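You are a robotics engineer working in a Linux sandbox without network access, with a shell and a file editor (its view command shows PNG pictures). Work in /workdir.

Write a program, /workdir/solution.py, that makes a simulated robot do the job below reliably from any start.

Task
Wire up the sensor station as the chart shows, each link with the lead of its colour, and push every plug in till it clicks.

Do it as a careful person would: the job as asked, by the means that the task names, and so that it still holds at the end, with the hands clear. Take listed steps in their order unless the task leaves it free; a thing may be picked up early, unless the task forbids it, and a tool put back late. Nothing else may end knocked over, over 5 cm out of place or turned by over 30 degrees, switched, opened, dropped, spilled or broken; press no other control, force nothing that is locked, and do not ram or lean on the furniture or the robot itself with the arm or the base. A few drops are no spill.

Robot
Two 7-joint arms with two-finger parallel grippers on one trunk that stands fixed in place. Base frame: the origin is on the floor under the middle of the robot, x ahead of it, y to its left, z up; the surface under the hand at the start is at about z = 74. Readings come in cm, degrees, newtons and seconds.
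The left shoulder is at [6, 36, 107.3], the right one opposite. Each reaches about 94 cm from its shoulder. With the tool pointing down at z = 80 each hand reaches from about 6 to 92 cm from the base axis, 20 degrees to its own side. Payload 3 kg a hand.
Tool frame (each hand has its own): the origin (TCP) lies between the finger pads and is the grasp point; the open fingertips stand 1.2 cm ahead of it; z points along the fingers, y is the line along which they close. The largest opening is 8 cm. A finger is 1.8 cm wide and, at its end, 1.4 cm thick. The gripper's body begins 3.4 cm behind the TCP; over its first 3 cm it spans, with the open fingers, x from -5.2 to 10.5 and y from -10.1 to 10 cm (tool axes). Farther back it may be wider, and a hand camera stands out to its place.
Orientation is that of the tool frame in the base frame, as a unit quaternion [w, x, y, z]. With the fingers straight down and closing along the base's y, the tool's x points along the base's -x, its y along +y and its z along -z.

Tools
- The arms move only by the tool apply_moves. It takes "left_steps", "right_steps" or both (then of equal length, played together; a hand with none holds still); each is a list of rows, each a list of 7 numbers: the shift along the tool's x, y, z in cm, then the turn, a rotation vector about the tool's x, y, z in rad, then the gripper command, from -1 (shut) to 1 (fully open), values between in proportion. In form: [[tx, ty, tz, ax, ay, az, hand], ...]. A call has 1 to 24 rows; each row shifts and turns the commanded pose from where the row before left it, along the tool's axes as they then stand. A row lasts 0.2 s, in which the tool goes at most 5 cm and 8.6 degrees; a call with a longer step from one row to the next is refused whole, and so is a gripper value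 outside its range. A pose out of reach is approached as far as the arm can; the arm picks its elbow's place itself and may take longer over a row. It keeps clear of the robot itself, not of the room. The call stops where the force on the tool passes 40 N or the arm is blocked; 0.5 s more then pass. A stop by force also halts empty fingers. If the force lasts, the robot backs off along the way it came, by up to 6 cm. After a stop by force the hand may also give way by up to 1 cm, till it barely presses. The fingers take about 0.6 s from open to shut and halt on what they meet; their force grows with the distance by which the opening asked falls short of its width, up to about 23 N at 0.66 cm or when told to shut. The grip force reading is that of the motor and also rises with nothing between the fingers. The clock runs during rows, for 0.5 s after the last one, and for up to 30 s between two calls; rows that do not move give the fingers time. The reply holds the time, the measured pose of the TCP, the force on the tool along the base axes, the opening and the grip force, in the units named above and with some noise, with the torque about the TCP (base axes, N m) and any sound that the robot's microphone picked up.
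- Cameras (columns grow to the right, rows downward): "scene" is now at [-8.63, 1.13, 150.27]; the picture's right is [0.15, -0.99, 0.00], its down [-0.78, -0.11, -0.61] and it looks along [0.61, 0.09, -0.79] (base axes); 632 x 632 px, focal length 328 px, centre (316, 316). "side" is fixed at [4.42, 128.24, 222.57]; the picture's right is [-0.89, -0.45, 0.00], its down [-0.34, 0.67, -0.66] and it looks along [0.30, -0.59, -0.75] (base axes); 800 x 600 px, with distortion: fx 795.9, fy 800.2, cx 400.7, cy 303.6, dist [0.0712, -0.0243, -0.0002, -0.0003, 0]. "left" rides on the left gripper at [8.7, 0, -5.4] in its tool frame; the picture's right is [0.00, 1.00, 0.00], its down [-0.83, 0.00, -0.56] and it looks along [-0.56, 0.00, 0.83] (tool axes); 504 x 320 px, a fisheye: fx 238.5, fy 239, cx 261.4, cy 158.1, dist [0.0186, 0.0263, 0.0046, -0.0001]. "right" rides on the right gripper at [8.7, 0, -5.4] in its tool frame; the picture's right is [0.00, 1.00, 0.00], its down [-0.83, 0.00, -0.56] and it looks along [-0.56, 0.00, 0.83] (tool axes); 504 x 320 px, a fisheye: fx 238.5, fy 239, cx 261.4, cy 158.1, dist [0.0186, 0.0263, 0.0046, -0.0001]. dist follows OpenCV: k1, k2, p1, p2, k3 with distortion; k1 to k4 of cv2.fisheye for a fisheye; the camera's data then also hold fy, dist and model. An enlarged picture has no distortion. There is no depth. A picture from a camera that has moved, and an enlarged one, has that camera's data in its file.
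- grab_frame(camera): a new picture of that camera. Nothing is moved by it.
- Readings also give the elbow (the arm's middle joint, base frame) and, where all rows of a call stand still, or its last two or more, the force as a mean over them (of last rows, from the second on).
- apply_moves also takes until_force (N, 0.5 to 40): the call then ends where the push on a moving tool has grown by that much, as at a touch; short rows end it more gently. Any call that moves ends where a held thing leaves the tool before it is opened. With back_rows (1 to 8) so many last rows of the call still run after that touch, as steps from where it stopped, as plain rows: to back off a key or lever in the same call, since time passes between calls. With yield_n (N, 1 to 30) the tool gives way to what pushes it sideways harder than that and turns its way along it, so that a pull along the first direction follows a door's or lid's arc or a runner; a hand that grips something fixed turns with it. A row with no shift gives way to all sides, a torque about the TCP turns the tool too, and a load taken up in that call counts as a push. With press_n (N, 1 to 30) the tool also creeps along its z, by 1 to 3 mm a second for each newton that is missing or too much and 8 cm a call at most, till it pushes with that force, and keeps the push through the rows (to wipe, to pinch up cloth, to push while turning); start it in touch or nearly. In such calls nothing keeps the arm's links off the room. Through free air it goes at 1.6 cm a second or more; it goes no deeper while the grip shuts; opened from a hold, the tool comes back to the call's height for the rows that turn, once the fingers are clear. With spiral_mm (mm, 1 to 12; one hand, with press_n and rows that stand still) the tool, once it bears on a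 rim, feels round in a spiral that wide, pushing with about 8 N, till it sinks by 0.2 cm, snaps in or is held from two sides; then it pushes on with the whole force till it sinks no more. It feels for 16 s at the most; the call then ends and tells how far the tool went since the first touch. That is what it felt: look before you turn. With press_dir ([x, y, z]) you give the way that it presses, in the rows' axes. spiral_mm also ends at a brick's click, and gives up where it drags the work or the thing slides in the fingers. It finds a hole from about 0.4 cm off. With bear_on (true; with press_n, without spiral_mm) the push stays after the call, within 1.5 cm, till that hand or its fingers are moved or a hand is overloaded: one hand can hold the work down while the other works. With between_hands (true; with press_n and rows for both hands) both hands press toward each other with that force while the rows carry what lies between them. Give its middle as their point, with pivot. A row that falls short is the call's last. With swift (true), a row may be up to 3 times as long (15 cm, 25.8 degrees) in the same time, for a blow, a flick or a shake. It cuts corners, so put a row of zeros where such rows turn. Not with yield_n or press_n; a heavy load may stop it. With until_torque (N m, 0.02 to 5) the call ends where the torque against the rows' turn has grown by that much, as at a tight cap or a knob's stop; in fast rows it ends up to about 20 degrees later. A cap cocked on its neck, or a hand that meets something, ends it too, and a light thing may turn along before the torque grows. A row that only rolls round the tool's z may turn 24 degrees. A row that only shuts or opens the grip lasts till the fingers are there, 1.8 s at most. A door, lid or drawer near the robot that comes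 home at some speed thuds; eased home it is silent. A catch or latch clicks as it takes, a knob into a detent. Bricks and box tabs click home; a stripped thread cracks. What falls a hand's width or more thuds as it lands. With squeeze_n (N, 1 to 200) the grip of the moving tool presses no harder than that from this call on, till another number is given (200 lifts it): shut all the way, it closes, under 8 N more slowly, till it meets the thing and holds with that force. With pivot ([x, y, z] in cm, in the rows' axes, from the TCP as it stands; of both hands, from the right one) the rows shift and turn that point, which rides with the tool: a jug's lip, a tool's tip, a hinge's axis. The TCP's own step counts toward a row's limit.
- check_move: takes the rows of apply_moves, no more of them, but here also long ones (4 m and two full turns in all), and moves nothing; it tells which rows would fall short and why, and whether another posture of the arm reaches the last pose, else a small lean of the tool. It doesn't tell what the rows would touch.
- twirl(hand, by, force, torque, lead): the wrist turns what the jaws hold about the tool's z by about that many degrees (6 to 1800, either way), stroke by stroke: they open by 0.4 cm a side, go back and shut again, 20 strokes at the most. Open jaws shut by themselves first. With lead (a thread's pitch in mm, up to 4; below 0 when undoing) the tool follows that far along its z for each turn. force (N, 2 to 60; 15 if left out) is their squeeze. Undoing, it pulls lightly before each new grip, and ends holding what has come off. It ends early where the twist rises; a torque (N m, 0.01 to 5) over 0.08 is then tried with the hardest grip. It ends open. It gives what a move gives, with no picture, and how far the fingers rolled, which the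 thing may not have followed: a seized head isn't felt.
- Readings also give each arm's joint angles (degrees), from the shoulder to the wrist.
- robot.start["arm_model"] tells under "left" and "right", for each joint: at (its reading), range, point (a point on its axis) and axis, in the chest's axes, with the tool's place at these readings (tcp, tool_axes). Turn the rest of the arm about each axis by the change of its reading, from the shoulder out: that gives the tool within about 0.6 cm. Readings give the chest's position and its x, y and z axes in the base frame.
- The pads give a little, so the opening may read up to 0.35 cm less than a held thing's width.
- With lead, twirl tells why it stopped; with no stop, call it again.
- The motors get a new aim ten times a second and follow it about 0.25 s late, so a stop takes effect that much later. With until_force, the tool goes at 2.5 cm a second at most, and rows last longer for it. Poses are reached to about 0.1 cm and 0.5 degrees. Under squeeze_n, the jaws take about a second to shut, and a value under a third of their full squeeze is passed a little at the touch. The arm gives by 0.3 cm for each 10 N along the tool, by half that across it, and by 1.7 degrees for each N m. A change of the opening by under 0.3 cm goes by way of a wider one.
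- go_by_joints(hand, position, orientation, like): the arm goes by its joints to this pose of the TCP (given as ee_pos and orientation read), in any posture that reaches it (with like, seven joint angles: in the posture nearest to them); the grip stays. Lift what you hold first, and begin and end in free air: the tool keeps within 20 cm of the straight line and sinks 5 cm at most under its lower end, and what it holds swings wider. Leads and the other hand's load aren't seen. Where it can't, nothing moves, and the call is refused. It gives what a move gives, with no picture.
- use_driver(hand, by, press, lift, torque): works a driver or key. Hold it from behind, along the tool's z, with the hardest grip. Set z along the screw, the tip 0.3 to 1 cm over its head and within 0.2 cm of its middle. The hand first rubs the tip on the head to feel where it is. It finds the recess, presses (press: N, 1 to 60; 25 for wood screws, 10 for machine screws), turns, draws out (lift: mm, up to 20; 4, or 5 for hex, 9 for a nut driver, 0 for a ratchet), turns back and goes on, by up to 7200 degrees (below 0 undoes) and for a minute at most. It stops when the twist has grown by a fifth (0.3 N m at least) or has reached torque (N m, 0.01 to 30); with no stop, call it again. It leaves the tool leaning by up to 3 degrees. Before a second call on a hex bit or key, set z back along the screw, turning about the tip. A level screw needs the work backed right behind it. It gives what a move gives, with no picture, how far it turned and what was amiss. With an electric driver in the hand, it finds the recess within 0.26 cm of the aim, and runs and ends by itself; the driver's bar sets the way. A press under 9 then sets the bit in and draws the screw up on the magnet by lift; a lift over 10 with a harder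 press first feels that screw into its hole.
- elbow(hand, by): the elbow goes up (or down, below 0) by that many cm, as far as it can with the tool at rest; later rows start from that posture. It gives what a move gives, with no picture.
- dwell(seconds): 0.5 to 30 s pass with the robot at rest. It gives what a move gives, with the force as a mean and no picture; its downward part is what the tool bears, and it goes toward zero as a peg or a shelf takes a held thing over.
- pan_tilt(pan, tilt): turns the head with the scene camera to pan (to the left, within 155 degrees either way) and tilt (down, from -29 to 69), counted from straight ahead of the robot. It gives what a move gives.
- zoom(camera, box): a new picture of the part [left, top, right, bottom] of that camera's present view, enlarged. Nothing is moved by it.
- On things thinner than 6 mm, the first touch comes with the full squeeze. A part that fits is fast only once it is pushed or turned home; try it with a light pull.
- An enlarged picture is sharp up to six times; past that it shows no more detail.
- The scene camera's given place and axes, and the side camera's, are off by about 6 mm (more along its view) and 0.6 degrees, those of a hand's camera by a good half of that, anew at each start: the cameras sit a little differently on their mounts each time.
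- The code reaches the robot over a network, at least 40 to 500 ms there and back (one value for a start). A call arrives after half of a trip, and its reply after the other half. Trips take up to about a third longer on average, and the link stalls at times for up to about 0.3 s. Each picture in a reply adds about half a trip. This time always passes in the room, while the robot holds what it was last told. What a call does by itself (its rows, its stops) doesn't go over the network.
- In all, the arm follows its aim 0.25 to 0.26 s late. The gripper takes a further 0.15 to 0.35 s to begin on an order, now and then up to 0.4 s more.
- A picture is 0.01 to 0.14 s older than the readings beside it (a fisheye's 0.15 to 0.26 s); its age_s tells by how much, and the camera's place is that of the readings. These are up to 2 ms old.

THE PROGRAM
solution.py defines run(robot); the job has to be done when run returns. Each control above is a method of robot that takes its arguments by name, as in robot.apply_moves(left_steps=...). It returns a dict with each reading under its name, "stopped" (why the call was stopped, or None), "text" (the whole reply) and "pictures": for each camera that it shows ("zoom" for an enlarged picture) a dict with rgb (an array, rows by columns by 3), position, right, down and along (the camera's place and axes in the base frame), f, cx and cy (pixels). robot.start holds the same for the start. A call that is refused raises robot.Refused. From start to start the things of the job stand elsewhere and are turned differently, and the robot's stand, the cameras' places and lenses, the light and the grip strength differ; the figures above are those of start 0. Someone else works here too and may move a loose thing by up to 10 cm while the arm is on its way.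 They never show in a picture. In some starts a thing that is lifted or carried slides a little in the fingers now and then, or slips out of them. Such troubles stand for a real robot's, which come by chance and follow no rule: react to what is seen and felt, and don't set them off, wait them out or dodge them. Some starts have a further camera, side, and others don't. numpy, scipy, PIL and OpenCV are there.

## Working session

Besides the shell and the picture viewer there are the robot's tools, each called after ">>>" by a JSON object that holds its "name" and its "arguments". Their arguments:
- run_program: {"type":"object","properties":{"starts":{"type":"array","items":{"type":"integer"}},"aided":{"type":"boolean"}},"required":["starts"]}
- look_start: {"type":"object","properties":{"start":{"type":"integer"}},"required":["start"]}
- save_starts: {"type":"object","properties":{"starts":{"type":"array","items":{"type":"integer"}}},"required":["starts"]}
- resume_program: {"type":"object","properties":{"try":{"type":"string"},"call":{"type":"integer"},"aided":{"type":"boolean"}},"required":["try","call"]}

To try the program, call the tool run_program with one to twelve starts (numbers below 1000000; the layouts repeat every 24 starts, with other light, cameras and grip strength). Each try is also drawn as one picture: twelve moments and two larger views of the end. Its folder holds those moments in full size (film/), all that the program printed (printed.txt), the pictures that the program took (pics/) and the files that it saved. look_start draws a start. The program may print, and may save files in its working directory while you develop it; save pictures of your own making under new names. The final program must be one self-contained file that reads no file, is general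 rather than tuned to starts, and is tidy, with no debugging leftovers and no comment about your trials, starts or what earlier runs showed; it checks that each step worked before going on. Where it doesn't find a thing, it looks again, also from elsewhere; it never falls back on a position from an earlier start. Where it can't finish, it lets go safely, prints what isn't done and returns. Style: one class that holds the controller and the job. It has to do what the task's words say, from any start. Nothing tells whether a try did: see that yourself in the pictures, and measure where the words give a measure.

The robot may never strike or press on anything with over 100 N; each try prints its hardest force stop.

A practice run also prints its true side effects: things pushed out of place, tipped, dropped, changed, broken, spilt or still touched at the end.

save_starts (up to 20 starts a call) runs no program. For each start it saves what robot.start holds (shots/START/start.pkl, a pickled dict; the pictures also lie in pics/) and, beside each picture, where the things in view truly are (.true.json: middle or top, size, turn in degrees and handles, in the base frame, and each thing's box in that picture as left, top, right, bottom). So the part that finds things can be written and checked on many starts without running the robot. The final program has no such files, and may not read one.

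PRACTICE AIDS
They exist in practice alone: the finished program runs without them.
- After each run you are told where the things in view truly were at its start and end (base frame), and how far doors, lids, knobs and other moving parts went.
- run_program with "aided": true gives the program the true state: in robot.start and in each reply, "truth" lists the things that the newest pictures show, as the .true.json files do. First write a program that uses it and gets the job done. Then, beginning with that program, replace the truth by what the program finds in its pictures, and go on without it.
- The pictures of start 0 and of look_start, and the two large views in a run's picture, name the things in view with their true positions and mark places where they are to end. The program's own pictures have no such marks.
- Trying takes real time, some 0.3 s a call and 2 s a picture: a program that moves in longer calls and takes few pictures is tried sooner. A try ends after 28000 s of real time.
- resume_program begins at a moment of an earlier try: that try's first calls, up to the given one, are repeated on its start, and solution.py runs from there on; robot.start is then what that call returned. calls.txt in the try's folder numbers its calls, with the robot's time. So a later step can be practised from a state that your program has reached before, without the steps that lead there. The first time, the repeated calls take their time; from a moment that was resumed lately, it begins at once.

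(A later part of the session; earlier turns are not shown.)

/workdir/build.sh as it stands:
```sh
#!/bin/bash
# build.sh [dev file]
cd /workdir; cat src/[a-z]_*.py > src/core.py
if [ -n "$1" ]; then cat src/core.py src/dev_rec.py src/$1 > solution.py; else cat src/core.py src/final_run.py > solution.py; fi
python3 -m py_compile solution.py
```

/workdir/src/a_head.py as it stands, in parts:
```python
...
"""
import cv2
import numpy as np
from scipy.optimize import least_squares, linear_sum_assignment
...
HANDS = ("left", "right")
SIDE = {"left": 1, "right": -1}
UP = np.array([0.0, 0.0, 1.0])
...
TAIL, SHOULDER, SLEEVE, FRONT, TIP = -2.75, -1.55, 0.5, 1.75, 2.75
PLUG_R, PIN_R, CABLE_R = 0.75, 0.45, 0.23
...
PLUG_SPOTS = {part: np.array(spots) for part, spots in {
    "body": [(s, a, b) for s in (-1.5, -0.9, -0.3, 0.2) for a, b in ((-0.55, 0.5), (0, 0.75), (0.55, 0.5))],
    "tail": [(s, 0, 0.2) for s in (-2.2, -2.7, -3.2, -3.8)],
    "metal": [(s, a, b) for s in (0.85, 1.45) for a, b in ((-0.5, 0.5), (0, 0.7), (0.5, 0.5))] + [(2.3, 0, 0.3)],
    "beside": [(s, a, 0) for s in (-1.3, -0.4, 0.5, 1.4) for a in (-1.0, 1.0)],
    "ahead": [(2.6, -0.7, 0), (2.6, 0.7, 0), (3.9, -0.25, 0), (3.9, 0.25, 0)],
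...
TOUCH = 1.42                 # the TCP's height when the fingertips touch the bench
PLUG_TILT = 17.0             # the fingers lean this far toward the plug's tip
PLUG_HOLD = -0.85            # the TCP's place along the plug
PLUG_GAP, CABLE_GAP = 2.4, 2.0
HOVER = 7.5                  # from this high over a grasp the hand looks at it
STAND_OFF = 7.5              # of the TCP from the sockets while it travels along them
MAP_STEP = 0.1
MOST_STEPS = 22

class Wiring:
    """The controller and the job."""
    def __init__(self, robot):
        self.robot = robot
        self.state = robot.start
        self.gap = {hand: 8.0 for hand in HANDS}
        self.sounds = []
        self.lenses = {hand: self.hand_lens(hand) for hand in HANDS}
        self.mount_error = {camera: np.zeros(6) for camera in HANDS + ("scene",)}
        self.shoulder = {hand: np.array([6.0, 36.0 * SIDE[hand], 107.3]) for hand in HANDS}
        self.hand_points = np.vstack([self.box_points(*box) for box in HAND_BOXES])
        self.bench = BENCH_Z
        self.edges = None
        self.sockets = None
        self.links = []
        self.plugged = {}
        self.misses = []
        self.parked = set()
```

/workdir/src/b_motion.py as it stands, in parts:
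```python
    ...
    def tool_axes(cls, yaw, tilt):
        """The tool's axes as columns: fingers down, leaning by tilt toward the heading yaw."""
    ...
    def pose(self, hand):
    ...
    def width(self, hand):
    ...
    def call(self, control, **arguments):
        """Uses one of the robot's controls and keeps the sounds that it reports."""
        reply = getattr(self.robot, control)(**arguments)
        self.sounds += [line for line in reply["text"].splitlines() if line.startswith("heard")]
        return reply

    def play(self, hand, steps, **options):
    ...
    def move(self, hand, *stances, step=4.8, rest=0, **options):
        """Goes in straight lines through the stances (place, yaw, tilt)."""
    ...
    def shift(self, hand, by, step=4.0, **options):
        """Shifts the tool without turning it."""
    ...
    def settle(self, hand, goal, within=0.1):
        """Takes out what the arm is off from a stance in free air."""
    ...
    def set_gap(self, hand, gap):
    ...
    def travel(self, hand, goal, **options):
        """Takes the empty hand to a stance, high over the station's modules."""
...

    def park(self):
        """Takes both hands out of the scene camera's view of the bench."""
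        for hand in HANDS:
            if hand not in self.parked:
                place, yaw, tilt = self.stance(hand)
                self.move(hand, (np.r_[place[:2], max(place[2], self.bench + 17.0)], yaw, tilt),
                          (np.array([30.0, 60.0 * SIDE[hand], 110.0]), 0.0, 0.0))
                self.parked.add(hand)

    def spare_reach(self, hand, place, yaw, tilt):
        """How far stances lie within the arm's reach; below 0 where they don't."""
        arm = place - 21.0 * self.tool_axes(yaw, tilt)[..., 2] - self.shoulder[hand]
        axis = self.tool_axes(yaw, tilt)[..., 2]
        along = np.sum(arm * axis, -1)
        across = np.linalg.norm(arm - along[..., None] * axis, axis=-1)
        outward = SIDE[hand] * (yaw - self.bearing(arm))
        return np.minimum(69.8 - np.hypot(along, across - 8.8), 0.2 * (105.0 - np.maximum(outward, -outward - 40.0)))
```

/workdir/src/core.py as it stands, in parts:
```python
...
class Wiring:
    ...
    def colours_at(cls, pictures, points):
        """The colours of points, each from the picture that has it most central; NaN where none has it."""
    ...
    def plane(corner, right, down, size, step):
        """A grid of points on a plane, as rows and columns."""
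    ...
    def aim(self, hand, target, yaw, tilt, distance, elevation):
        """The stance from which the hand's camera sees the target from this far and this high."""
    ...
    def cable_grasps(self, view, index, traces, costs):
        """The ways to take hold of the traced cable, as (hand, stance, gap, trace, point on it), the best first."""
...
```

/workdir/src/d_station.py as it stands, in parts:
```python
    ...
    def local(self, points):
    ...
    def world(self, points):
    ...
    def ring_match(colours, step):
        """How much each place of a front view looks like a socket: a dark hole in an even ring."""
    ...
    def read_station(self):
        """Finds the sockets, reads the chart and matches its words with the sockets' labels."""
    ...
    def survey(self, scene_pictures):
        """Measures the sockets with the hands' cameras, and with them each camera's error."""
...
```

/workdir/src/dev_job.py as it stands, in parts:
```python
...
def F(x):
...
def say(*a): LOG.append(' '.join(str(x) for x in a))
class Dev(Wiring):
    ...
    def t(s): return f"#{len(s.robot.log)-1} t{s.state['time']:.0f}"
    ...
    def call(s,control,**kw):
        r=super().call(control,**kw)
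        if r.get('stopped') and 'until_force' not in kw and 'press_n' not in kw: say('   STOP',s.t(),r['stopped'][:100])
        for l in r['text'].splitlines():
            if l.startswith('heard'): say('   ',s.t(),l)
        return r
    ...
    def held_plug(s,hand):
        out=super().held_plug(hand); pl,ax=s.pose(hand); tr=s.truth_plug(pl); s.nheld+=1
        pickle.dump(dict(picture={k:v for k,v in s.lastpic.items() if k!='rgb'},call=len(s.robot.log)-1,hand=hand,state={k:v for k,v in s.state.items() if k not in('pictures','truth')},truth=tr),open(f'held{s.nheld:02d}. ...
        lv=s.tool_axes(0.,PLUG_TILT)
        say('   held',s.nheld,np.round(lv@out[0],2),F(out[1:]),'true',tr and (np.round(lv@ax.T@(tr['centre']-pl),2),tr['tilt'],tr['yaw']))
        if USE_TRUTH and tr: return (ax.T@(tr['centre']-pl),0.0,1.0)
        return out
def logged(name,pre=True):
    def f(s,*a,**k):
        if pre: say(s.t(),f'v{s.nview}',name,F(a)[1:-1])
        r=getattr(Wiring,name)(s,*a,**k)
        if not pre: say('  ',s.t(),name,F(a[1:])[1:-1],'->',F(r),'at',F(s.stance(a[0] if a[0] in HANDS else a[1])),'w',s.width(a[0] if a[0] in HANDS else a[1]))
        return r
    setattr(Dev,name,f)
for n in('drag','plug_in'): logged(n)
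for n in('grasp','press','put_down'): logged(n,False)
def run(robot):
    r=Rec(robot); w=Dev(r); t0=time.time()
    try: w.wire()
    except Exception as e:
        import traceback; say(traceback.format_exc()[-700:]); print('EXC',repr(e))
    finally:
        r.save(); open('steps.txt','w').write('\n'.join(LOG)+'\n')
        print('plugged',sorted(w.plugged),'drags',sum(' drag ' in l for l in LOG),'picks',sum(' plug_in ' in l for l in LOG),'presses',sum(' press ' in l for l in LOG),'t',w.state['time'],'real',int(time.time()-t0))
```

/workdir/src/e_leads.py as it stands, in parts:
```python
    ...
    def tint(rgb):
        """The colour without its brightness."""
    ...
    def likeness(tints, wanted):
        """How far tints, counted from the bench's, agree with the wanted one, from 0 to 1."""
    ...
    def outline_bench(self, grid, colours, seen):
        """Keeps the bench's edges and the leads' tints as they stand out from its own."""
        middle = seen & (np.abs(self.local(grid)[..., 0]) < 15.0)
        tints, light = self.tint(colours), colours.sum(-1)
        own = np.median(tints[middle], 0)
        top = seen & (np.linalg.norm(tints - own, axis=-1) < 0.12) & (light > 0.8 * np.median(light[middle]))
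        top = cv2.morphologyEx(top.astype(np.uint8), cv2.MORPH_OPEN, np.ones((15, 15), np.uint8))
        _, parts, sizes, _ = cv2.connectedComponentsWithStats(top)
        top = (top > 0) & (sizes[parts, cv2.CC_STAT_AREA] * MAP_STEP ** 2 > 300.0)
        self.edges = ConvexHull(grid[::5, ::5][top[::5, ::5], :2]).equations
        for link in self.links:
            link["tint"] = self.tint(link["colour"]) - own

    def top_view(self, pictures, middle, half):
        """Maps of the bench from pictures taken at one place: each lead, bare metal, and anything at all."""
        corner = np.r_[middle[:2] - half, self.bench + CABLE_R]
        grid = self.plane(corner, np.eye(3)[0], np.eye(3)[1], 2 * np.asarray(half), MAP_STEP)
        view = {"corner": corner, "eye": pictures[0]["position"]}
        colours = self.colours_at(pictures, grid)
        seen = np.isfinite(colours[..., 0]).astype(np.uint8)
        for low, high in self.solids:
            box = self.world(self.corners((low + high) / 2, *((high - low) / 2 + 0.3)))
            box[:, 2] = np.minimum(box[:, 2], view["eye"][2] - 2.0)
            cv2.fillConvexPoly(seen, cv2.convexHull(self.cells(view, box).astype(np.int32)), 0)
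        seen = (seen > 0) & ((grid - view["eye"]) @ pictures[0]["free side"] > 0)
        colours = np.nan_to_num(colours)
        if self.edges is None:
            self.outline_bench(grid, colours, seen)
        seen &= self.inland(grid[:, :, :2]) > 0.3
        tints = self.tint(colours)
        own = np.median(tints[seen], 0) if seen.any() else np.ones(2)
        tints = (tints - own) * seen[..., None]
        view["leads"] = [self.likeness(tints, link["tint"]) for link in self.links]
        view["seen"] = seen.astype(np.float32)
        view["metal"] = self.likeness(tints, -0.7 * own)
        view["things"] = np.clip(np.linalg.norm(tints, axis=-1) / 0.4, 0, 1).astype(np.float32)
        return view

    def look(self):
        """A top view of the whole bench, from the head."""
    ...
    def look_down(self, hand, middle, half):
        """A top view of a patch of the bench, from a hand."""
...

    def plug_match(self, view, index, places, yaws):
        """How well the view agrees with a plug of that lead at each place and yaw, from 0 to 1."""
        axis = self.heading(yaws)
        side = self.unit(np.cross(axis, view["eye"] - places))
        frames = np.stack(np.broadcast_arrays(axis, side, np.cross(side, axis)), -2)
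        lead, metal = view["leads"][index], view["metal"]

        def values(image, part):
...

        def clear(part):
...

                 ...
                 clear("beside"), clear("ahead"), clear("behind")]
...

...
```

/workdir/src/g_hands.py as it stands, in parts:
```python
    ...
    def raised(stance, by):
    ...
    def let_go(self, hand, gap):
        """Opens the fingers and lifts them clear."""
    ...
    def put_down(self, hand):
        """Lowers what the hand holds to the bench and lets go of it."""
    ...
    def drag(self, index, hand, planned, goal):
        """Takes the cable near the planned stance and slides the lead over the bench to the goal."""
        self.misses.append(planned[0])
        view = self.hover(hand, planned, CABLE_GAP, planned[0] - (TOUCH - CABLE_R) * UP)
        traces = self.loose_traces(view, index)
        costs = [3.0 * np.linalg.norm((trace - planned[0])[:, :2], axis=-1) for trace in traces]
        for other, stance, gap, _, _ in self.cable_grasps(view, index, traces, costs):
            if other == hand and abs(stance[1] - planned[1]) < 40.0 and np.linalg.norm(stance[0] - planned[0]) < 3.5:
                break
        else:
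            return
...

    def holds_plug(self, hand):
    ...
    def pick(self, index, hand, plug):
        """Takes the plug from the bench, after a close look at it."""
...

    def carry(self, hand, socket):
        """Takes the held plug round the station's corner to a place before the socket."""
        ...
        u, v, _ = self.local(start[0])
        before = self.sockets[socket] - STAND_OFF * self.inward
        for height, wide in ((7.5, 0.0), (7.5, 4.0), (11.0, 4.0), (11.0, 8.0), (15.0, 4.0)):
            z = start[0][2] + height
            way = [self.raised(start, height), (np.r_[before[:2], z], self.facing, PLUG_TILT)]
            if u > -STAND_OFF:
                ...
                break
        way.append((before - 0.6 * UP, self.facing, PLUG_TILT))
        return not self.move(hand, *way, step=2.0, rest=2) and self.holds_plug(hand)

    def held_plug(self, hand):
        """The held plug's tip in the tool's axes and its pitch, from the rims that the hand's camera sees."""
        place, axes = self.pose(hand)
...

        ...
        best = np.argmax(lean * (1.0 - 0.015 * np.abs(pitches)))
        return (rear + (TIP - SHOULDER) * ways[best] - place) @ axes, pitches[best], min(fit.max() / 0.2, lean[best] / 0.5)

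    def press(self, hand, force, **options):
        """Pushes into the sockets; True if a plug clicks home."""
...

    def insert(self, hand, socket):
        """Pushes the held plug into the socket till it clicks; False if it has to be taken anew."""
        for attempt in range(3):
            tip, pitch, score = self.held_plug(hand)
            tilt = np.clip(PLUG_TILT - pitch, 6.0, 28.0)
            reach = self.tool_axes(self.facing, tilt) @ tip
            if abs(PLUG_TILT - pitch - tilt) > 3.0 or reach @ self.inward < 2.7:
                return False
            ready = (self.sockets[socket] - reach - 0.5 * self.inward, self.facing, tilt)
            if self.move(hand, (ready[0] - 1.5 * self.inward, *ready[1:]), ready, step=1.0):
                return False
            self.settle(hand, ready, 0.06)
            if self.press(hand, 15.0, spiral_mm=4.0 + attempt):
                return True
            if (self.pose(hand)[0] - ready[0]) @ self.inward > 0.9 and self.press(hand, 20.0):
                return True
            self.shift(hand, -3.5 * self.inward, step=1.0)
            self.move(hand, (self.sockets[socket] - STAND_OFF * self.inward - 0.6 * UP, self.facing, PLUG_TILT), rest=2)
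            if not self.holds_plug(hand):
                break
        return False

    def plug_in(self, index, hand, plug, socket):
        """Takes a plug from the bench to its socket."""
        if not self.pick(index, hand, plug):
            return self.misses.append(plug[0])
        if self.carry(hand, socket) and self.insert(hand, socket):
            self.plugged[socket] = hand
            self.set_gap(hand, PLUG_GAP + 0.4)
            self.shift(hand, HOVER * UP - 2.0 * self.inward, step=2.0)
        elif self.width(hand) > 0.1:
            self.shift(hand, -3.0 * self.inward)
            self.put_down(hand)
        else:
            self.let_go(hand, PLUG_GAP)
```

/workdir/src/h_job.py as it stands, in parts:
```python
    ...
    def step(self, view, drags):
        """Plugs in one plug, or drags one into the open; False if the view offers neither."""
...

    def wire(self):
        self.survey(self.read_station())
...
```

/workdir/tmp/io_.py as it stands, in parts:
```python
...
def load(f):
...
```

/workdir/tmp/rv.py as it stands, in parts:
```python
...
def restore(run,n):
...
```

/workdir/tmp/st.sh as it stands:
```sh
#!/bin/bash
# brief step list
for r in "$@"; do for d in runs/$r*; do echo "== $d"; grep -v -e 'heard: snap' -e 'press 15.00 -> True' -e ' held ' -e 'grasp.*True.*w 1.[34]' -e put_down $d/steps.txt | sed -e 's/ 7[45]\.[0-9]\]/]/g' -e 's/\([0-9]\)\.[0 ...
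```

```bash
cd /workdir; python3 - <<'E'
p='/workdir/src/a_head.py'; s=open(p).read()
s=s.replace("MAP_STEP = 0.1\nMOST_STEPS = 22","PARK_JOINTS = np.array([-10.0, -44.0, -28.0, 150.0, -20.0, 72.0, -25.0])    # the left arm's, its elbow up\nMAP_STEP = 0.1\nMOST_STEPS = 28")
s=s.replace('''        self.plugged = {}
        self.misses = []
''','''        self.plugged = set()     # sockets whose plug has clicked
        self.doubtful = set()    # sockets that may hold a plug that isn't home
        self.misses = []         # where grasps have been tried
''').replace('''        self.edges = None
''','''        self.edges = None
        self.bench_tint = None
''')
open(p,'w').write(s)

p='/workdir/src/b_motion.py'; s=open(p).read()
a=s.index("    def park("); b=s.index("    def spare_reach")
s=s[:a]+'''    def park(self):
        """Takes both arms out of the scene camera's view of the bench."""
        for hand in HANDS:
            if hand in self.parked:
                continue
            place, yaw, tilt = self.stance(hand)
            home = np.array([30.0, 60.0 * SIDE[hand], 110.0])
            self.move(hand, (np.r_[place[:2], max(place[2], self.bench + 17.0)], yaw, tilt), (home, 0.0, 0.0))
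            joints = PARK_JOINTS * np.where(np.arange(7) % 2, 1, SIDE[hand])
            if np.abs(self.state[hand + "_joint angles"] - joints).max() > 35.0:
                with contextlib.suppress(self.robot.Refused):
                    self.state = self.call("go_by_joints", hand=hand, position=home.tolist(),
                                           orientation=[0.0, 0.0, 1.0, 0.0], like=joints.tolist())
            self.parked.add(hand)

'''+s[b:]
s=s.replace('''        self.sounds += [line for line in reply["text"].splitlines() if line.startswith("heard")]
        return reply
''','''        sounds = [line for line in reply["text"].splitlines() if line.startswith("heard")]
        self.sounds += sounds
        if any("pop" in sound for sound in sounds):    # some plug has left its catch
            self.doubtful |= self.plugged
        return reply
''')
open(p,'w').write(s)
p='/workdir/src/a_head.py'; s=open(p).read()
s=s.replace('import cv2\n','import contextlib\n\nimport cv2\n'); open(p,'w').write(s)

p='/workdir/src/e_leads.py'; s=open(p).read()
s=s.replace('''        own = np.median(tints[middle], 0)
        top = seen & (np.linalg.norm(tints - own, axis=-1) < 0.12) & (light > 0.8 * np.median(light[middle]))
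''','''        self.bench_tint = np.median(tints[middle], 0)
        top = seen & (np.linalg.norm(tints - self.bench_tint, axis=-1) < 0.12) & (light > 0.8 * np.median(light[middle]))
''').replace('self.tint(link["colour"]) - own','self.tint(link["colour"]) - self.bench_tint')
s=s.replace('''view = {"corner": corner, "eye": pictures[0]["position"]}''','''view = {"corner": corner, "eye": pictures[0]["position"], "pictures": pictures}''')
s=s.replace('''    def plug_match(''','''    def looks_from_hands(self):
        """Top views of the bench beside and before the station, one after another, from the hands."""
        for hand in HANDS:
            for u, v, yaw in ((12.0, 36.0, -50.0), (-6.0, 46.0, 0.0), (-10.0, 14.0, 0.0)):
                middle = self.world([u, v * SIDE[hand], self.bench])
                self.travel(hand, self.aim(hand, middle, self.facing + yaw * SIDE[hand], 0.0, 36.0, 65.0), rest=2)
                yield self.look_down(hand, middle, 17.0)
            self.park()

    def holds_lead(self, view, index, socket):
        """Whether the head's view shows a plug of that lead in the socket."""
        place = self.sockets[socket]
        face = self.plane(place + 1.5 * (self.across + UP), -self.across, -UP, (3.0, 3.0), 0.05)
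        hole = self.ring_match(self.colours_at(view["pictures"], face), 0.05)[24:37, 24:37].max()
        body = self.colours_at(view["pictures"], place + (PLUG_SPOTS["body"] - [FRONT, 0, 0]) @ self.frame.T)
        return hole < 0.75 and self.likeness(self.tint(body) - self.bench_tint, self.links[index]["tint"]).mean() > 0.25

    def plug_match(''')
open(p,'w').write(s)

p='/workdir/src/g_hands.py'; s=open(p).read()
s=s.replace('''        self.misses.append(planned[0])
        view = self.hover''','''        view = self.hover''')
s=s.replace('''        for other, stance, gap, _, _ in self.cable_grasps(view, index, traces, costs):
''','''        grasps = self.cable_grasps(view, index, traces, costs)
        self.misses.append(planned[0])
        for other, stance, gap, _, _ in grasps:
''')
s=s.replace('''        """The held plug's tip in the tool's axes and its pitch, from the rims that the hand's camera sees."""''','''        """The held plug's tip in the tool's axes, its pitch, and whether the hand's camera sees it well."""''')
s=s.replace('''        return (rear + (TIP - SHOULDER) * ways[best] - place) @ axes, pitches[best], min(fit.max() / 0.2, lean[best] / 0.5)
''','''        tip = (rear + (TIP - SHOULDER) * ways[best] - place) @ axes
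        return tip * [1, 0, 1], pitches[best], fit.max() > 0.08 and lean[best] > 0.25
''')
a=s.index("    def insert("); 
s=s[:a]+'''    def insert(self, hand, socket):
        """Pushes the held plug into the socket till it clicks; False if it has to be taken anew."""
        for attempt in range(3):
            tip, pitch, seen = self.held_plug(hand)
            tilt = np.clip(PLUG_TILT - pitch * (abs(pitch) > 3.0), 5.0, 29.0)
            if not seen or abs(PLUG_TILT - pitch - tilt) > 4.0:
                return False
            ready = self.sockets[socket] - self.tool_axes(self.facing, tilt) @ tip - 0.7 * self.inward
            if self.move(hand, (ready - 1.5 * self.inward, self.facing, tilt), (ready, self.facing, tilt), step=1.0):
                return False
            self.settle(hand, (ready, self.facing, tilt), 0.06)
            self.doubtful.add(socket)
            if self.press(hand, 15.0, spiral_mm=5.0 + 1.5 * attempt):
                return True
            if (self.pose(hand)[0] - ready) @ self.inward > 1.0 and self.press(hand, 20.0):
                return True
            self.shift(hand, -3.5 * self.inward, step=1.0)
            self.move(hand, self.before(socket), rest=2)
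            if not self.holds_plug(hand):
                return False
            self.doubtful.discard(socket)
        return False

    def leave_in(self, hand, socket):
        """Lets go of a plug that is home."""
        self.plugged.add(socket)
        self.doubtful.discard(socket)
        self.set_gap(hand, PLUG_GAP + 0.4)
        self.shift(hand, HOVER * UP - 2.0 * self.inward, step=2.0)

    def plug_in(self, index, hand, plug, socket):
        """Takes a plug from the bench to its socket."""
        if not self.pick(index, hand, plug):
            self.misses.append(plug[0])
        elif self.carry(hand, socket) and self.insert(hand, socket):
            self.leave_in(hand, socket)
        elif self.width(hand) > 0.1:
            self.shift(hand, -max(self.local(self.pose(hand)[0])[0] + 11.0, 0.0) * self.inward, step=2.0)
            self.put_down(hand)
        else:
            self.let_go(hand, PLUG_GAP)

    def push_home(self, socket):
        """Takes hold of a plug that stands in its socket and pushes it all the way in."""
        place = self.sockets[socket] + (PLUG_HOLD - FRONT - 0.4) * self.inward + (TOUCH + 0.08 - PLUG_R) * UP
        stance = (place, self.facing, PLUG_TILT)
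        hand = max(HANDS, key=lambda hand: self.spare_reach(hand, *stance))
        self.gap[hand] = PLUG_GAP + 0.4
        self.travel(hand, self.raised(stance, HOVER))
        self.move(hand, stance, step=0.5, until_force=4.0)
        self.set_gap(hand, 0.0)
        if self.holds_plug(hand):
            self.press(hand, 18.0)
            self.leave_in(hand, socket)
        else:
            self.plugged.discard(socket)
            self.doubtful.discard(socket)
            self.let_go(hand, PLUG_GAP + 0.4)
'''
s=s.replace('''    def carry(self, hand, socket):''','''    def before(self, socket):
        """The stance before a socket in which the held plug is looked at."""
        return self.sockets[socket] - STAND_OFF * self.inward - 0.6 * UP, self.facing, PLUG_TILT

    def carry(self, hand, socket):''')
s=s.replace('''        before = self.sockets[socket] - STAND_OFF * self.inward
''','''        end = self.before(socket)
''').replace("(np.r_[before[:2], z], self.facing, PLUG_TILT)]","self.raised(end, z - end[0][2])]").replace('''        way.append((before - 0.6 * UP, self.facing, PLUG_TILT))
        return not self.move(hand, *way, step=2.0''','''        return not self.move(hand, *way, end, step=2.0''')
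open(p,'w').write(s)

p='/workdir/src/h_job.py'; s=open(p).read()
a=s.index("    def wire(")
s=s[:a]+'''    def review(self, view):
        """Strikes off the sockets that the view shows without their plug."""
        for index, link in enumerate(self.links):
            for socket in link["sockets"]:
                if socket in self.plugged | self.doubtful and not self.holds_lead(view, index, socket):
                    self.plugged.discard(socket)
                    self.doubtful.discard(socket)

    def wire(self):
        """Looks and takes one step after another till every plug has clicked and is seen in its socket."""
        self.survey(self.read_station())
        drags, idle = [0] * len(self.links), 0
        for _ in range(MOST_STEPS):
            view = self.look()
            self.review(view)
            if self.doubtful:
                self.push_home(min(self.doubtful))
            elif len(self.plugged) == len(self.sockets):
                return
            elif not (self.step(view, drags) or any(self.step(other, drags) for other in self.looks_from_hands())):
                self.misses.clear()
                idle += 1
                if idle == 2:
                    raise RuntimeError("there is no way to take hold of the remaining leads")
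        raise RuntimeError("the plugs would not go in")

    def work(self):
        """Does the job, or says what is left of it; either way the hands end empty and clear."""
        try:
            self.wire()
            print("The station is wired as the chart shows; every plug has clicked.")
        except (RuntimeError, self.robot.Refused) as trouble:
            left = [row for row, link in enumerate(self.links, 1) if not self.plugged.issuperset(link["sockets"])]
            print(f"Not done: {trouble}. Links of the chart not wired, counted from the top: {left or 'all'}.")
        finally:
            for hand in HANDS:
                if self.gap[hand] == 0.0:
                    self.put_down(hand)
            self.park()
'''
open(p,'w').write(s)
p='/workdir/src/d_station.py'; s=open(p).read()
s=s.replace("        links = []\n        for _, start, first_word in boxes:","        links = []\n        for _, start, first_word in sorted(boxes, key=lambda box: box[1][1]):")
open(p,'w').write(s)
p='/workdir/src/dev_job.py'; s=open(p).read()
a=s.index("        lv=s.tool_axes"); b=s.index("def logged")
s=s[:a]+'''        lv=s.tool_axes(0.,PLUG_TILT)
        say('   held',s.nheld,np.round(lv@out[0],2),F(out[1:]),'true',tr and (np.round(lv@ax.T@(tr['centre']-pl),2),tr['tilt'],tr['yaw']))
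        return out
'''+s[b:]
s=s.replace("for n in('drag','plug_in')","for n in('drag','plug_in','push_home','looks_from_hands')").replace("w.wire()","w.work()")
s=s.replace("        for l in r['text']","        if control=='go_by_joints': say('   joints',s.t(),r[kw['hand']+'_joint angles'],r[kw['hand']+'_ee_pos'],r['stopped'])\n        for l in r['text']")
open(p,'w').write(s)
open('/workdir/src/final_run.py','w').write('''

def run(robot):
    Wiring(robot).work()
''')
E
./build.sh dev_job.py
cat > tmp/d3.py <<'E'
import sys; sys.path[:0]=['src','tmp']
from rv import *
for r,ns in (('013_start21',(1,21,39)),('013_start14',(1,19))):
  for n in ns:
    w,v,pics,d=restore('runs/'+r,n); w.edges=None; v=w.top_view(pics,d['middle'],d['half']); o=[]
    for i,l in enumerate(w.links):
        for s in l['sockets']:
            place=w.sockets[s]; face=w.plane(place+1.5*(w.across+UP),-w.across,-UP,(3.,3.),.05)
            hole=w.ring_match(w.colours_at(pics,face),.05)[24:37,24:37].max(); body=w.colours_at(pics,place+(PLUG_SPOTS['body']-[FRONT,0,0])@w.frame.T)
            o.append(f"{'P' if s in w.plugged else '-'}{hole:.2f}/{w.likeness(w.tint(body)-w.bench_tint,l['tint']).mean():.2f}")
    print(r,n,*o,[l['sockets'] for l in w.links] if n==1 else '')
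L=pickle.load(open('runs/013_start14/log.pkl','rb')); print(L[2][2]['right_joint angles'])
E
python3 tmp/d3.py
```

```text
013_start21 1 -0.95/0.00 -0.96/0.00 -0.96/0.00 -0.96/0.00 -0.95/0.07 -0.96/0.88 -0.96/0.00 -0.96/0.00 [[0, 3], [1, 2], [6, 5], [7, 4]]
013_start21 21 P0.47/1.00 P0.43/1.00 P0.54/1.00 P0.45/1.00 -0.96/0.07 -0.95/0.90 -0.96/0.00 -0.96/0.00 
013_start21 39 P0.48/1.00 P0.42/1.00 P0.53/1.00 P0.46/1.00 P0.53/1.00 P0.51/1.00 P0.55/0.73 P0.46/0.97 
013_start14 1 -0.95/0.00 -0.96/0.00 -0.96/0.00 -0.97/0.00 -0.95/0.00 -0.96/0.96 -0.97/0.00 -0.96/0.00 [[0, 3], [1, 2], [6, 5], [7, 4]]
013_start14 19 P0.43/1.00 P0.42/0.99 P0.51/1.00 P0.44/1.00 -0.95/0.00 -0.96/0.93 P0.47/0.67 P0.44/0.69 
[-9.6, -44.9, -29.4, 149.1, -21.2, 73.0, -24.9]
```

```bash
cd /workdir; python3 - <<'E'
p='/workdir/src/b_motion.py'; s=open(p).read()
s=s.replace("            joints = PARK_JOINTS * np.where(np.arange(7) % 2, 1, SIDE[hand])\n","").replace('''self.state[hand + "_joint angles"] - joints''','''np.subtract(self.state[hand + "_joint angles"], PARK_JOINTS)''').replace("like=joints.tolist()","like=PARK_JOINTS")
open(p,'w').write(s)
p='/workdir/src/a_head.py'; s=open(p).read()
s=s.replace("np.array([-10.0, -44.0, -28.0, 150.0, -20.0, 72.0, -25.0])    # the left arm's, its elbow up","[-10.0, -44.0, -28.0, 150.0, -20.0, 72.0, -25.0]    # with the elbow up and back")
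open(p,'w').write(s)
E
./build.sh dev_job.py
```

```text
(no output)
```

>>> {"name": "run_program", "arguments": {"starts": [24,43,34,31], "aided": true}}

```text
start 24: the program ran to its end; ended at 509 s after 283 calls; force stops 0; side effects: none; picture: runs/014_start24/film.png
truly, at the start (base frame, cm): orange lead middle [53.9, 57.6, 74.2]; orange plug middle [67.6, 58.3, 74.7], turned 84.0 degrees; orange plug middle [67.1, 54.0, 74.7], turned 84.0 degrees; grey lead middle [69.8, 42.9, 74.3]; grey plug middle [81.8, 49.5, 74.7], turned 110.0 degrees; grey plug middle [83.3, 45.4, 74.7], turned 109.0 degrees; purple lead middle [70.2, -26.0, 74.3]; purple plug middle [82.1, -19.1, 74.7], turned 113.0 degrees; purple plug middle [83.7, -23.1, 74.7], turned 110.0 degrees; green lead middle [61.5, -34.7, 74.3]; green plug middle [74.8, -32.6, 74.7], turned 94.0 degrees; green plug middle [75.0, -34.1, 74.7], turned 97.0 degrees; wiring chart middle [94.4, 10.0, 95.3], turned -90.0 degrees
truly, at the end (base frame, cm): orange lead middle [56.4, 22.8, 76.0]; orange plug middle [67.3, 12.6, 78.0], turned 89.0 degrees; orange plug middle [67.3, 33.0, 78.0], turned 90.0 degrees; grey lead middle [63.2, 26.6, 76.8]; grey plug middle [67.3, 17.9, 78.0], turned 91.0 degrees; grey plug middle [67.3, 25.5, 78.0], turned 90.0 degrees; purple lead middle [54.8, -0.8, 75.6]; purple plug middle [67.3, 2.2, 78.0], turned -90.0 degrees; purple plug middle [67.3, -5.5, 78.0], turned 90.0 degrees; green lead middle [56.2, -2.8, 76.6]; green plug middle [67.3, -13.0, 78.0], turned 90.0 degrees; green plug middle [67.3, 7.4, 78.1], turned 90.0 degrees
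The station is wired as the chart shows; every plug has clicked.
plugged [0, 1, 2, 3, 4, 5, 6, 7] drags 4 picks 8 presses 8 t 507.7 real 1186

start 43: the program ran to its end; ended at 1177 s after 558 calls; force stops 0; side effects: none; picture: runs/014_start43/film.png
truly, at the start (base frame, cm): orange lead middle [59.2, 46.5, 74.3]; orange plug middle [68.7, 56.4, 74.7], turned 127.0 degrees; orange plug middle [71.4, 52.9, 74.7], turned 127.0 degrees; grey lead middle [78.7, 40.7, 74.3]; grey plug middle [92.4, 42.3, 74.7], turned 88.0 degrees; grey plug middle [92.2, 37.9, 74.7], turned 87.0 degrees; purple lead middle [75.2, -28.1, 74.4]; purple plug middle [86.8, -20.4, 74.7], turned 112.0 degrees; purple plug middle [88.3, -24.5, 74.7], turned 118.0 degrees; green lead middle [75.6, -35.1, 74.6]; green plug middle [89.3, -34.2, 74.7], turned -85.0 degrees; green plug middle [88.3, -38.3, 74.8], turned -107.0 degrees
truly, at the end (base frame, cm): orange lead middle [56.4, 22.6, 76.5]; orange plug middle [67.3, 12.6, 78.0], turned 89.0 degrees; orange plug middle [67.3, 33.0, 77.9], turned 90.0 degrees; grey lead middle [54.6, 22.1, 75.8]; grey plug middle [67.3, 25.5, 78.0], turned 90.0 degrees; grey plug middle [67.3, 17.8, 78.1], turned -84.0 degrees; purple lead middle [69.7, -15.9, 75.3]; purple plug middle [81.7, -21.0, 74.8], turned 77.0 degrees; purple plug middle [80.6, -23.6, 74.8], turned 62.0 degrees; green lead middle [62.7, -3.9, 76.7]; green plug middle [67.3, -12.9, 78.0], turned -92.0 degrees; green plug middle [67.3, 7.4, 77.9], turned -90.0 degrees
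Not done: the plugs would not go in. Links of the chart not wired, counted from the top: [3].
plugged [0, 3, 4, 5, 6, 7] drags 21 picks 7 presses 6 t 1176.9 real 2133

start 34: the program ran to its end; ended at 60 s after 44 calls; force stops 0; side effects: none; picture: runs/014_start34/film.png
truly, at the start (base frame, cm): orange lead middle [58.6, 53.3, 74.3]; orange plug middle [72.4, 53.6, 74.7], turned 82.0 degrees; orange plug middle [71.8, 49.2, 74.7], turned 82.0 degrees; grey lead middle [75.8, 40.7, 74.3]; grey plug middle [88.4, 45.7, 74.7], turned 107.0 degrees; grey plug middle [89.7, 41.4, 74.7], turned 107.0 degrees; purple lead middle [80.4, -14.1, 77.4]; purple plug middle [90.3, -21.2, 74.7], turned 56.0 degrees; purple plug middle [87.8, -24.9, 74.7], turned 56.0 degrees; green lead middle [59.8, -28.5, 74.3]; green plug middle [72.5, -33.7, 74.7], turned 59.0 degrees; green plug middle [70.2, -37.4, 74.7], turned 59.0 degrees
truly, at the end (base frame, cm): orange lead middle [58.6, 53.3, 74.3]; orange plug middle [72.4, 53.6, 74.7], turned 82.0 degrees; orange plug middle [71.8, 49.2, 74.7], turned 82.0 degrees; grey lead middle [75.8, 40.7, 74.3]; grey plug middle [88.4, 45.7, 74.7], turned 107.0 degrees; grey plug middle [89.7, 41.4, 74.7], turned 107.0 degrees; purple lead middle [80.4, -14.1, 77.4]; purple plug middle [90.3, -21.2, 74.7], turned 56.0 degrees; purple plug middle [87.8, -24.9, 74.7], turned 56.0 degrees; green lead middle [59.8, -28.5, 74.3]; green plug middle [72.5, -33.7, 74.7], turned 59.0 degrees; green plug middle [70.2, -37.4, 74.7], turned 59.0 degrees
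Not done: the left hand's camera does not find the sockets. Links of the chart not wired, counted from the top: [1, 2, 3, 4].
plugged [] drags 0 picks 0 presses 0 t 59.6 real 97

start 31: the program ran to its end; ended at 590 s after 300 calls; force stops 0; side effects: io green a on the floor; io green b on the floor; picture: runs/014_start31/film.png
truly, at the start (base frame, cm): orange lead middle [68.7, 45.7, 74.3]; orange plug middle [78.6, 55.1, 74.7], turned 120.0 degrees; orange plug middle [81.2, 51.5, 74.7], turned 126.0 degrees; grey lead middle [60.8, 43.3, 74.5]; grey plug middle [75.3, 43.5, 74.8], turned 83.0 degrees; grey plug middle [72.8, 37.3, 74.7], turned 82.0 degrees; purple lead middle [76.7, -21.0, 74.3]; purple plug middle [88.1, -16.3, 74.7], turned 91.0 degrees; purple plug middle [91.6, -20.2, 74.7], turned 100.0 degrees; green lead middle [75.0, -28.4, 74.4]; green plug middle [87.8, -33.6, 74.7], turned 60.0 degrees; green plug middle [85.5, -37.3, 74.7], turned 58.0 degrees
truly, at the end (base frame, cm): orange lead middle [62.9, 26.7, 76.1]; orange plug middle [67.3, 12.6, 78.0], turned 90.0 degrees; orange plug middle [67.3, 33.0, 78.0], turned 90.0 degrees; grey lead middle [65.6, 30.3, 74.4]; grey plug middle [72.3, 41.8, 74.8], turned 147.0 degrees; grey plug middle [74.0, 40.9, 74.7], turned 128.0 degrees; purple lead middle [54.7, -1.9, 75.3]; purple plug middle [67.3, -5.5, 78.0], turned 89.0 degrees; purple plug middle [67.3, 2.2, 78.0], turned 90.0 degrees; green lead middle [57.0, -13.5, 1.1]; green plug middle [43.7, -4.9, 1.1], turned -78.0 degrees; green plug middle [51.1, -10.2, 0.8], turned 22.0 degrees
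Not done: the plugs would not go in. Links of the chart not wired, counted from the top: [2, 4].
plugged [1, 2, 4, 7] drags 23 picks 5 presses 4 t 590.1 real 1309
```

```bash
cd /workdir; sed -i "s/-e put_down/-e put_down -e 'grasp.*True.*w 0.[234]'/" tmp/st.sh; tmp/st.sh 014; python3 tmp/hs.py 014 -q
```

```text
== runs/014_start24
#35 t47 v1 plug_in 0 left ([67.1 54.0] -6 0) 7
#58 t86 v3 plug_in 0 left ([68.8 53.9] 33 0) 4
#81 t127 v5 plug_in 1 left ([83.4 45.3] 19 0) 6
#104 t168 v7 plug_in 1 left ([75.0 51.2] 32 1) 5
#125 t206 v9 drag 2 right ([79.9 -25.0] 59 28) ([79.9 -37.5] 59 28)
#142 t241 v11 drag 2 right ([74.1 -24.4] 56 28) ([74.1 -41.9] 56 28)
#161 t279 v13 plug_in 2 right ([84.7 -35.4] 51 1) 1
#183 t320 v15 drag 2 right ([62.8 -28.5] -28 3) ([67.8 -28.5] -28 3)
#199 t349 v17 plug_in 2 right ([79.5 -39.2] -52 1) 2
#223 t392 v19 drag 3 right ([69.4 -34.8] 4 3) ([66.9 -39.8] 4 3)
#240 t426 v21 plug_in 3 right ([74.6 -31.8] 0 1) 0
   joints #259 t464 [-11.9, -44.9, -28.1, 149.9, -20.3, 72.5, -26.3] [30.0, -59.99, 109.98] None
#262 t467 v23 plug_in 3 right ([69.9 -37.2] -33 1) 3
== runs/014_start31
#35 t41 v1 plug_in 0 left ([81.5 51.7] 35 0) 7
#56 t76 v3 plug_in 0 left ([74.4 52.4] 44 0) 4
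#78 t115 v5 plug_in 3 right ([87.6 -33.9] -30 0) 0
#98 t146 v7 drag 3 right ([52.9 -14.4] -20 3) ([75.4 -44.4] -20 3)
    #101 t152 heard: thud, thud
#104 t157 v9 drag 1 left ([73.9 41.1] -94 28) ([66.4 51.1] -94 28)
#110 t171 v11 drag 1 left ([72.4 39.8] -92 28) ([64.9 52.3] -92 28)
#116 t185 v13 drag 1 left ([74.4 41.2] -96 28) ([66.9 51.2] -96 28)
#122 t199 v15 drag 1 left ([72.8 40.1] -96 28) ([67.8 52.6] -96 28)
#128 t214 v17 drag 2 right ([71.4 -26.1] 31 28) ([63.9 -48.6] 31 28)
#146 t252 v19 drag 2 right ([70.9 -35.2] 64 3) ([73.4 -40.2] 4 3)
#163 t286 v21 plug_in 2 right ([71.6 -27.2] 53 0) 1
   joints #181 t322 [-12.0, -44.6, -28.1, 149.7, -20.2, 72.7, -26.3] [29.97, -60.03, 110.0] None
#184 t324 v23 plug_in 2 right ([75.1 -38.1] -41 0) 2
#206 t362 v25 drag 1 left ([74.2 41.1] -96 28) ([66.7 51.1] -96 28)
#212 t375 v27 drag 1 left ([72.8 40.1] -96 28) ([67.8 52.6] -96 28)
#218 t388 v29 drag 1 left ([72.8 40.1] -96 28) ([67.8 52.6] -96 28)
#224 t401 v31 drag 1 left ([74.3 41.2] -96 28) ([66.8 51.2] -96 28)
#230 t415 v33 drag 1 left ([73.2 40.3] -96 28) ([68.2 52.8] -96 28)
#236 t428 v35 drag 1 left ([73.2 40.4] -92 28) ([68.2 52.9] -92 28)
#242 t440 v37 drag 1 left ([72.3 39.8] -92 28) ([64.8 52.3] -92 28)
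#248 t454 v39 drag 1 left ([74.3 41.1] -96 28) ([66.8 51.1] -96 28)
#254 t468 v41 drag 1 left ([74.3 41.1] -96 28) ([66.8 51.1] -96 28)
#260 t482 v43 drag 1 left ([72.3 39.7] -90 28) ([64.8 52.2] -90 28)
#266 t497 v45 drag 1 left ([74.6 41.9] -108 28) ([67.1 51.9] -108 28)
   joints #270 t512 [-12.0, -44.8, -28.1, 149.8, -20.3, 72.5, -26.4] [30.0, 59.98, 110.0] None
#273 t518 v47 drag 1 left ([74.6 42.0] -110 28) ([67.1 52.0] -110 28)
#279 t533 v49 drag 1 left ([72.8 40.1] -92 28) ([67.8 52.6] -92 28)
#285 t547 v51 drag 1 left ([72.4 39.8] -92 28) ([64.9 52.3] -92 28)
#291 t561 v53 drag 1 left ([72.9 40.1] -96 28) ([65.4 52.6] -96 28)
#297 t576 v55 drag 1 left ([72.6 39.9] -92 28) ([67.6 52.4] -92 28)
== runs/014_start34

== runs/014_start43
#35 t47 v1 plug_in 0 left ([71.4 53.0] 35 0) 7
#55 t82 v3 plug_in 0 left ([67.5 52.0] 32 0) 4
#78 t122 v5 plug_in 3 right ([89.7 -34.6] 6 0) 0
#96 t154 v7 plug_in 3 left ([58.6 -17.5] -58 1) 0
#117 t190 v9 drag 3 right ([58.0 -30.2] 37 3) ([63.0 -32.7] 127 3)
   #127 t208 grasp True at ([57.9 -30.0] 52 3) w 0.5
#135 t222 v11 plug_in 3 right ([64.5 -36.8] -74 1) 3
#157 t261 v13 drag 1 left ([80.9 43.5] -58 28) ([65.9 61.0] -58 28)
#163 t274 v15 drag 1 left ([68.5 41.0] -78 28) ([63.5 61.0] -78 28)
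#182 t313 v17 plug_in 1 left ([82.4 49.4] -49 0) 6
   joints #204 t354 [-11.9, -44.6, -28.1, 149.7, -20.2, 72.6, -26.4] [30.01, 60.01, 109.97] None
#207 t360 v19 plug_in 1 left ([66.0 52.0] 48 0) 5
#229 t398 v21 looks_from_hands 
#240 t426 v26 drag 2 right ([80.6 -23.3] 104 15) ([75.6 -35.8] 104 15)
#246 t438 v28 looks_from_hands 
#259 t472 v34 drag 2 right ([76.7 -22.0] 124 28) ([61.7 -42.0] 124 28)
   joints #263 t484 [-12.2, -44.9, -27.8, 150.0, -20.3, 72.3, -26.1] [30.01, -59.97, 110.01] None
#266 t487 v36 looks_from_hands 
#279 t521 v42 drag 2 right ([77.5 -22.4] 124 28) ([62.5 -42.4] 124 28)
#285 t533 v44 looks_from_hands 
   joints #293 t552 [-12.0, -44.7, -28.0, 149.8, -20.3, 72.4, -26.3] [30.06, 60.04, 109.98] None
#297 t564 v49 drag 2 right ([81.0 -23.2] 112 15) ([76.0 -35.7] 112 15)
   joints #301 t576 [-12.0, -44.8, -28.0, 149.9, -20.4, 72.3, -26.5] [30.0, -59.99, 109.95] None
#304 t578 v51 looks_from_hands 
#315 t606 v56 drag 2 right ([80.4 -23.0] 112 15) ([72.9 -38.0] 112 15)
#321 t620 v58 looks_from_hands 
#332 t648 v63 drag 2 right ([80.8 -23.1] 112 15) ([68.3 -35.6] 112 15)
#338 t660 v65 looks_from_hands 
   joints #346 t679 [-11.9, -44.9, -28.1, 149.9, -20.4, 72.5, -26.3] [30.0, 59.97, 109.96] None
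#350 t691 v70 drag 2 right ([80.8 -23.3] 108 15) ([68.3 -35.8] 108 15)
   joints #354 t704 [-11.9, -44.6, -28.1, 149.6, -20.3, 72.6, -26.4] [30.0, -60.03, 110.04] None
#357 t706 v72 looks_from_hands 
#368 t733 v77 drag 2 right ([80.7 -23.4] 118 3) ([68.2 -35.9] 118 3)
#374 t745 v79 looks_from_hands 
#385 t773 v84 drag 2 right ([80.8 -23.4] 108 15) ([75.8 -35.9] 108 15)
#391 t785 v86 looks_from_hands 
   joints #399 t803 [-12.0, -44.8, -28.0, 149.9, -20.4, 72.3, -26.2] [30.06, 59.96, 109.95] None
#405 t818 v92 drag 2 right ([74.8 -21.1] 98 28) ([57.3 -41.1] 98 28)
   joints #409 t829 [-12.0, -44.8, -27.9, 149.8, -20.3, 72.3, -26.2] [30.09, -60.0, 110.03] None
#412 t831 v94 looks_from_hands 
#425 t864 v100 drag 2 right ([77.5 -22.4] 124 28) ([62.5 -42.4] 124 28)
#431 t876 v102 looks_from_hands 
#442 t905 v107 drag 2 right ([80.8 -23.3] 108 15) ([75.8 -35.8] 108 15)
   joints #446 t916 [-12.0, -44.6, -28.0, 149.7, -20.3, 72.4, -26.3] [30.06, -60.08, 110.01] None
#449 t918 v109 looks_from_hands 
#462 t952 v115 drag 2 right ([74.8 -21.1] 98 28) ([57.3 -41.1] 98 28)
#468 t963 v117 looks_from_hands 
   joints #476 t981 [-12.0, -44.8, -28.0, 149.8, -20.3, 72.6, -26.5] [29.99, 59.99, 110.0] None
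#480 t993 v122 drag 2 right ([81.0 -23.1] 112 15) ([76.0 -35.6] 112 15)
   joints #484 t1006 [-12.1, -44.8, -28.0, 149.9, -20.2, 72.2, -26.5] [30.06, -60.01, 110.0] None
#487 t1008 v124 looks_from_hands 
#498 t1036 v129 drag 2 right ([80.8 -23.2] 112 15) ([75.8 -35.7] 112 15)
#504 t1049 v131 looks_from_hands 
#515 t1076 v136 drag 2 right ([81.0 -23.3] 106 15) ([68.5 -35.8] 106 15)
#521 t1087 v138 looks_from_hands 
   joints #529 t1104 [-11.8, -44.6, -28.1, 149.7, -20.3, 72.7, -26.4] [30.01, 59.97, 109.97] None
#535 t1121 v144 drag 2 right ([77.5 -22.4] 120 28) ([62.5 -42.4] 120 28)
   joints #539 t1132 [-11.9, -44.7, -28.1, 149.7, -20.3, 72.5, -26.6] [30.03, -60.02, 110.03] None
#542 t1135 v146 looks_from_hands 
#555 t1166 v152 drag 2 right ([78.4 -22.9] 118 28) ([60.9 -40.4] 118 28)Traceback (most recent call last):
  File "/workdir/tmp/hs.py", line 14, in <module>
    if not quiet or not tr or abs(e)>.22 or abs(pitch-tp)>3.5: print(run[5:],n,hand[0],tr and tr['name'][:4],lv@tip,pitch,round(sc,2),s)
                                                                                                                          ~~~~~^^^^^^
TypeError: type numpy.bool doesn't define __round__ method
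```

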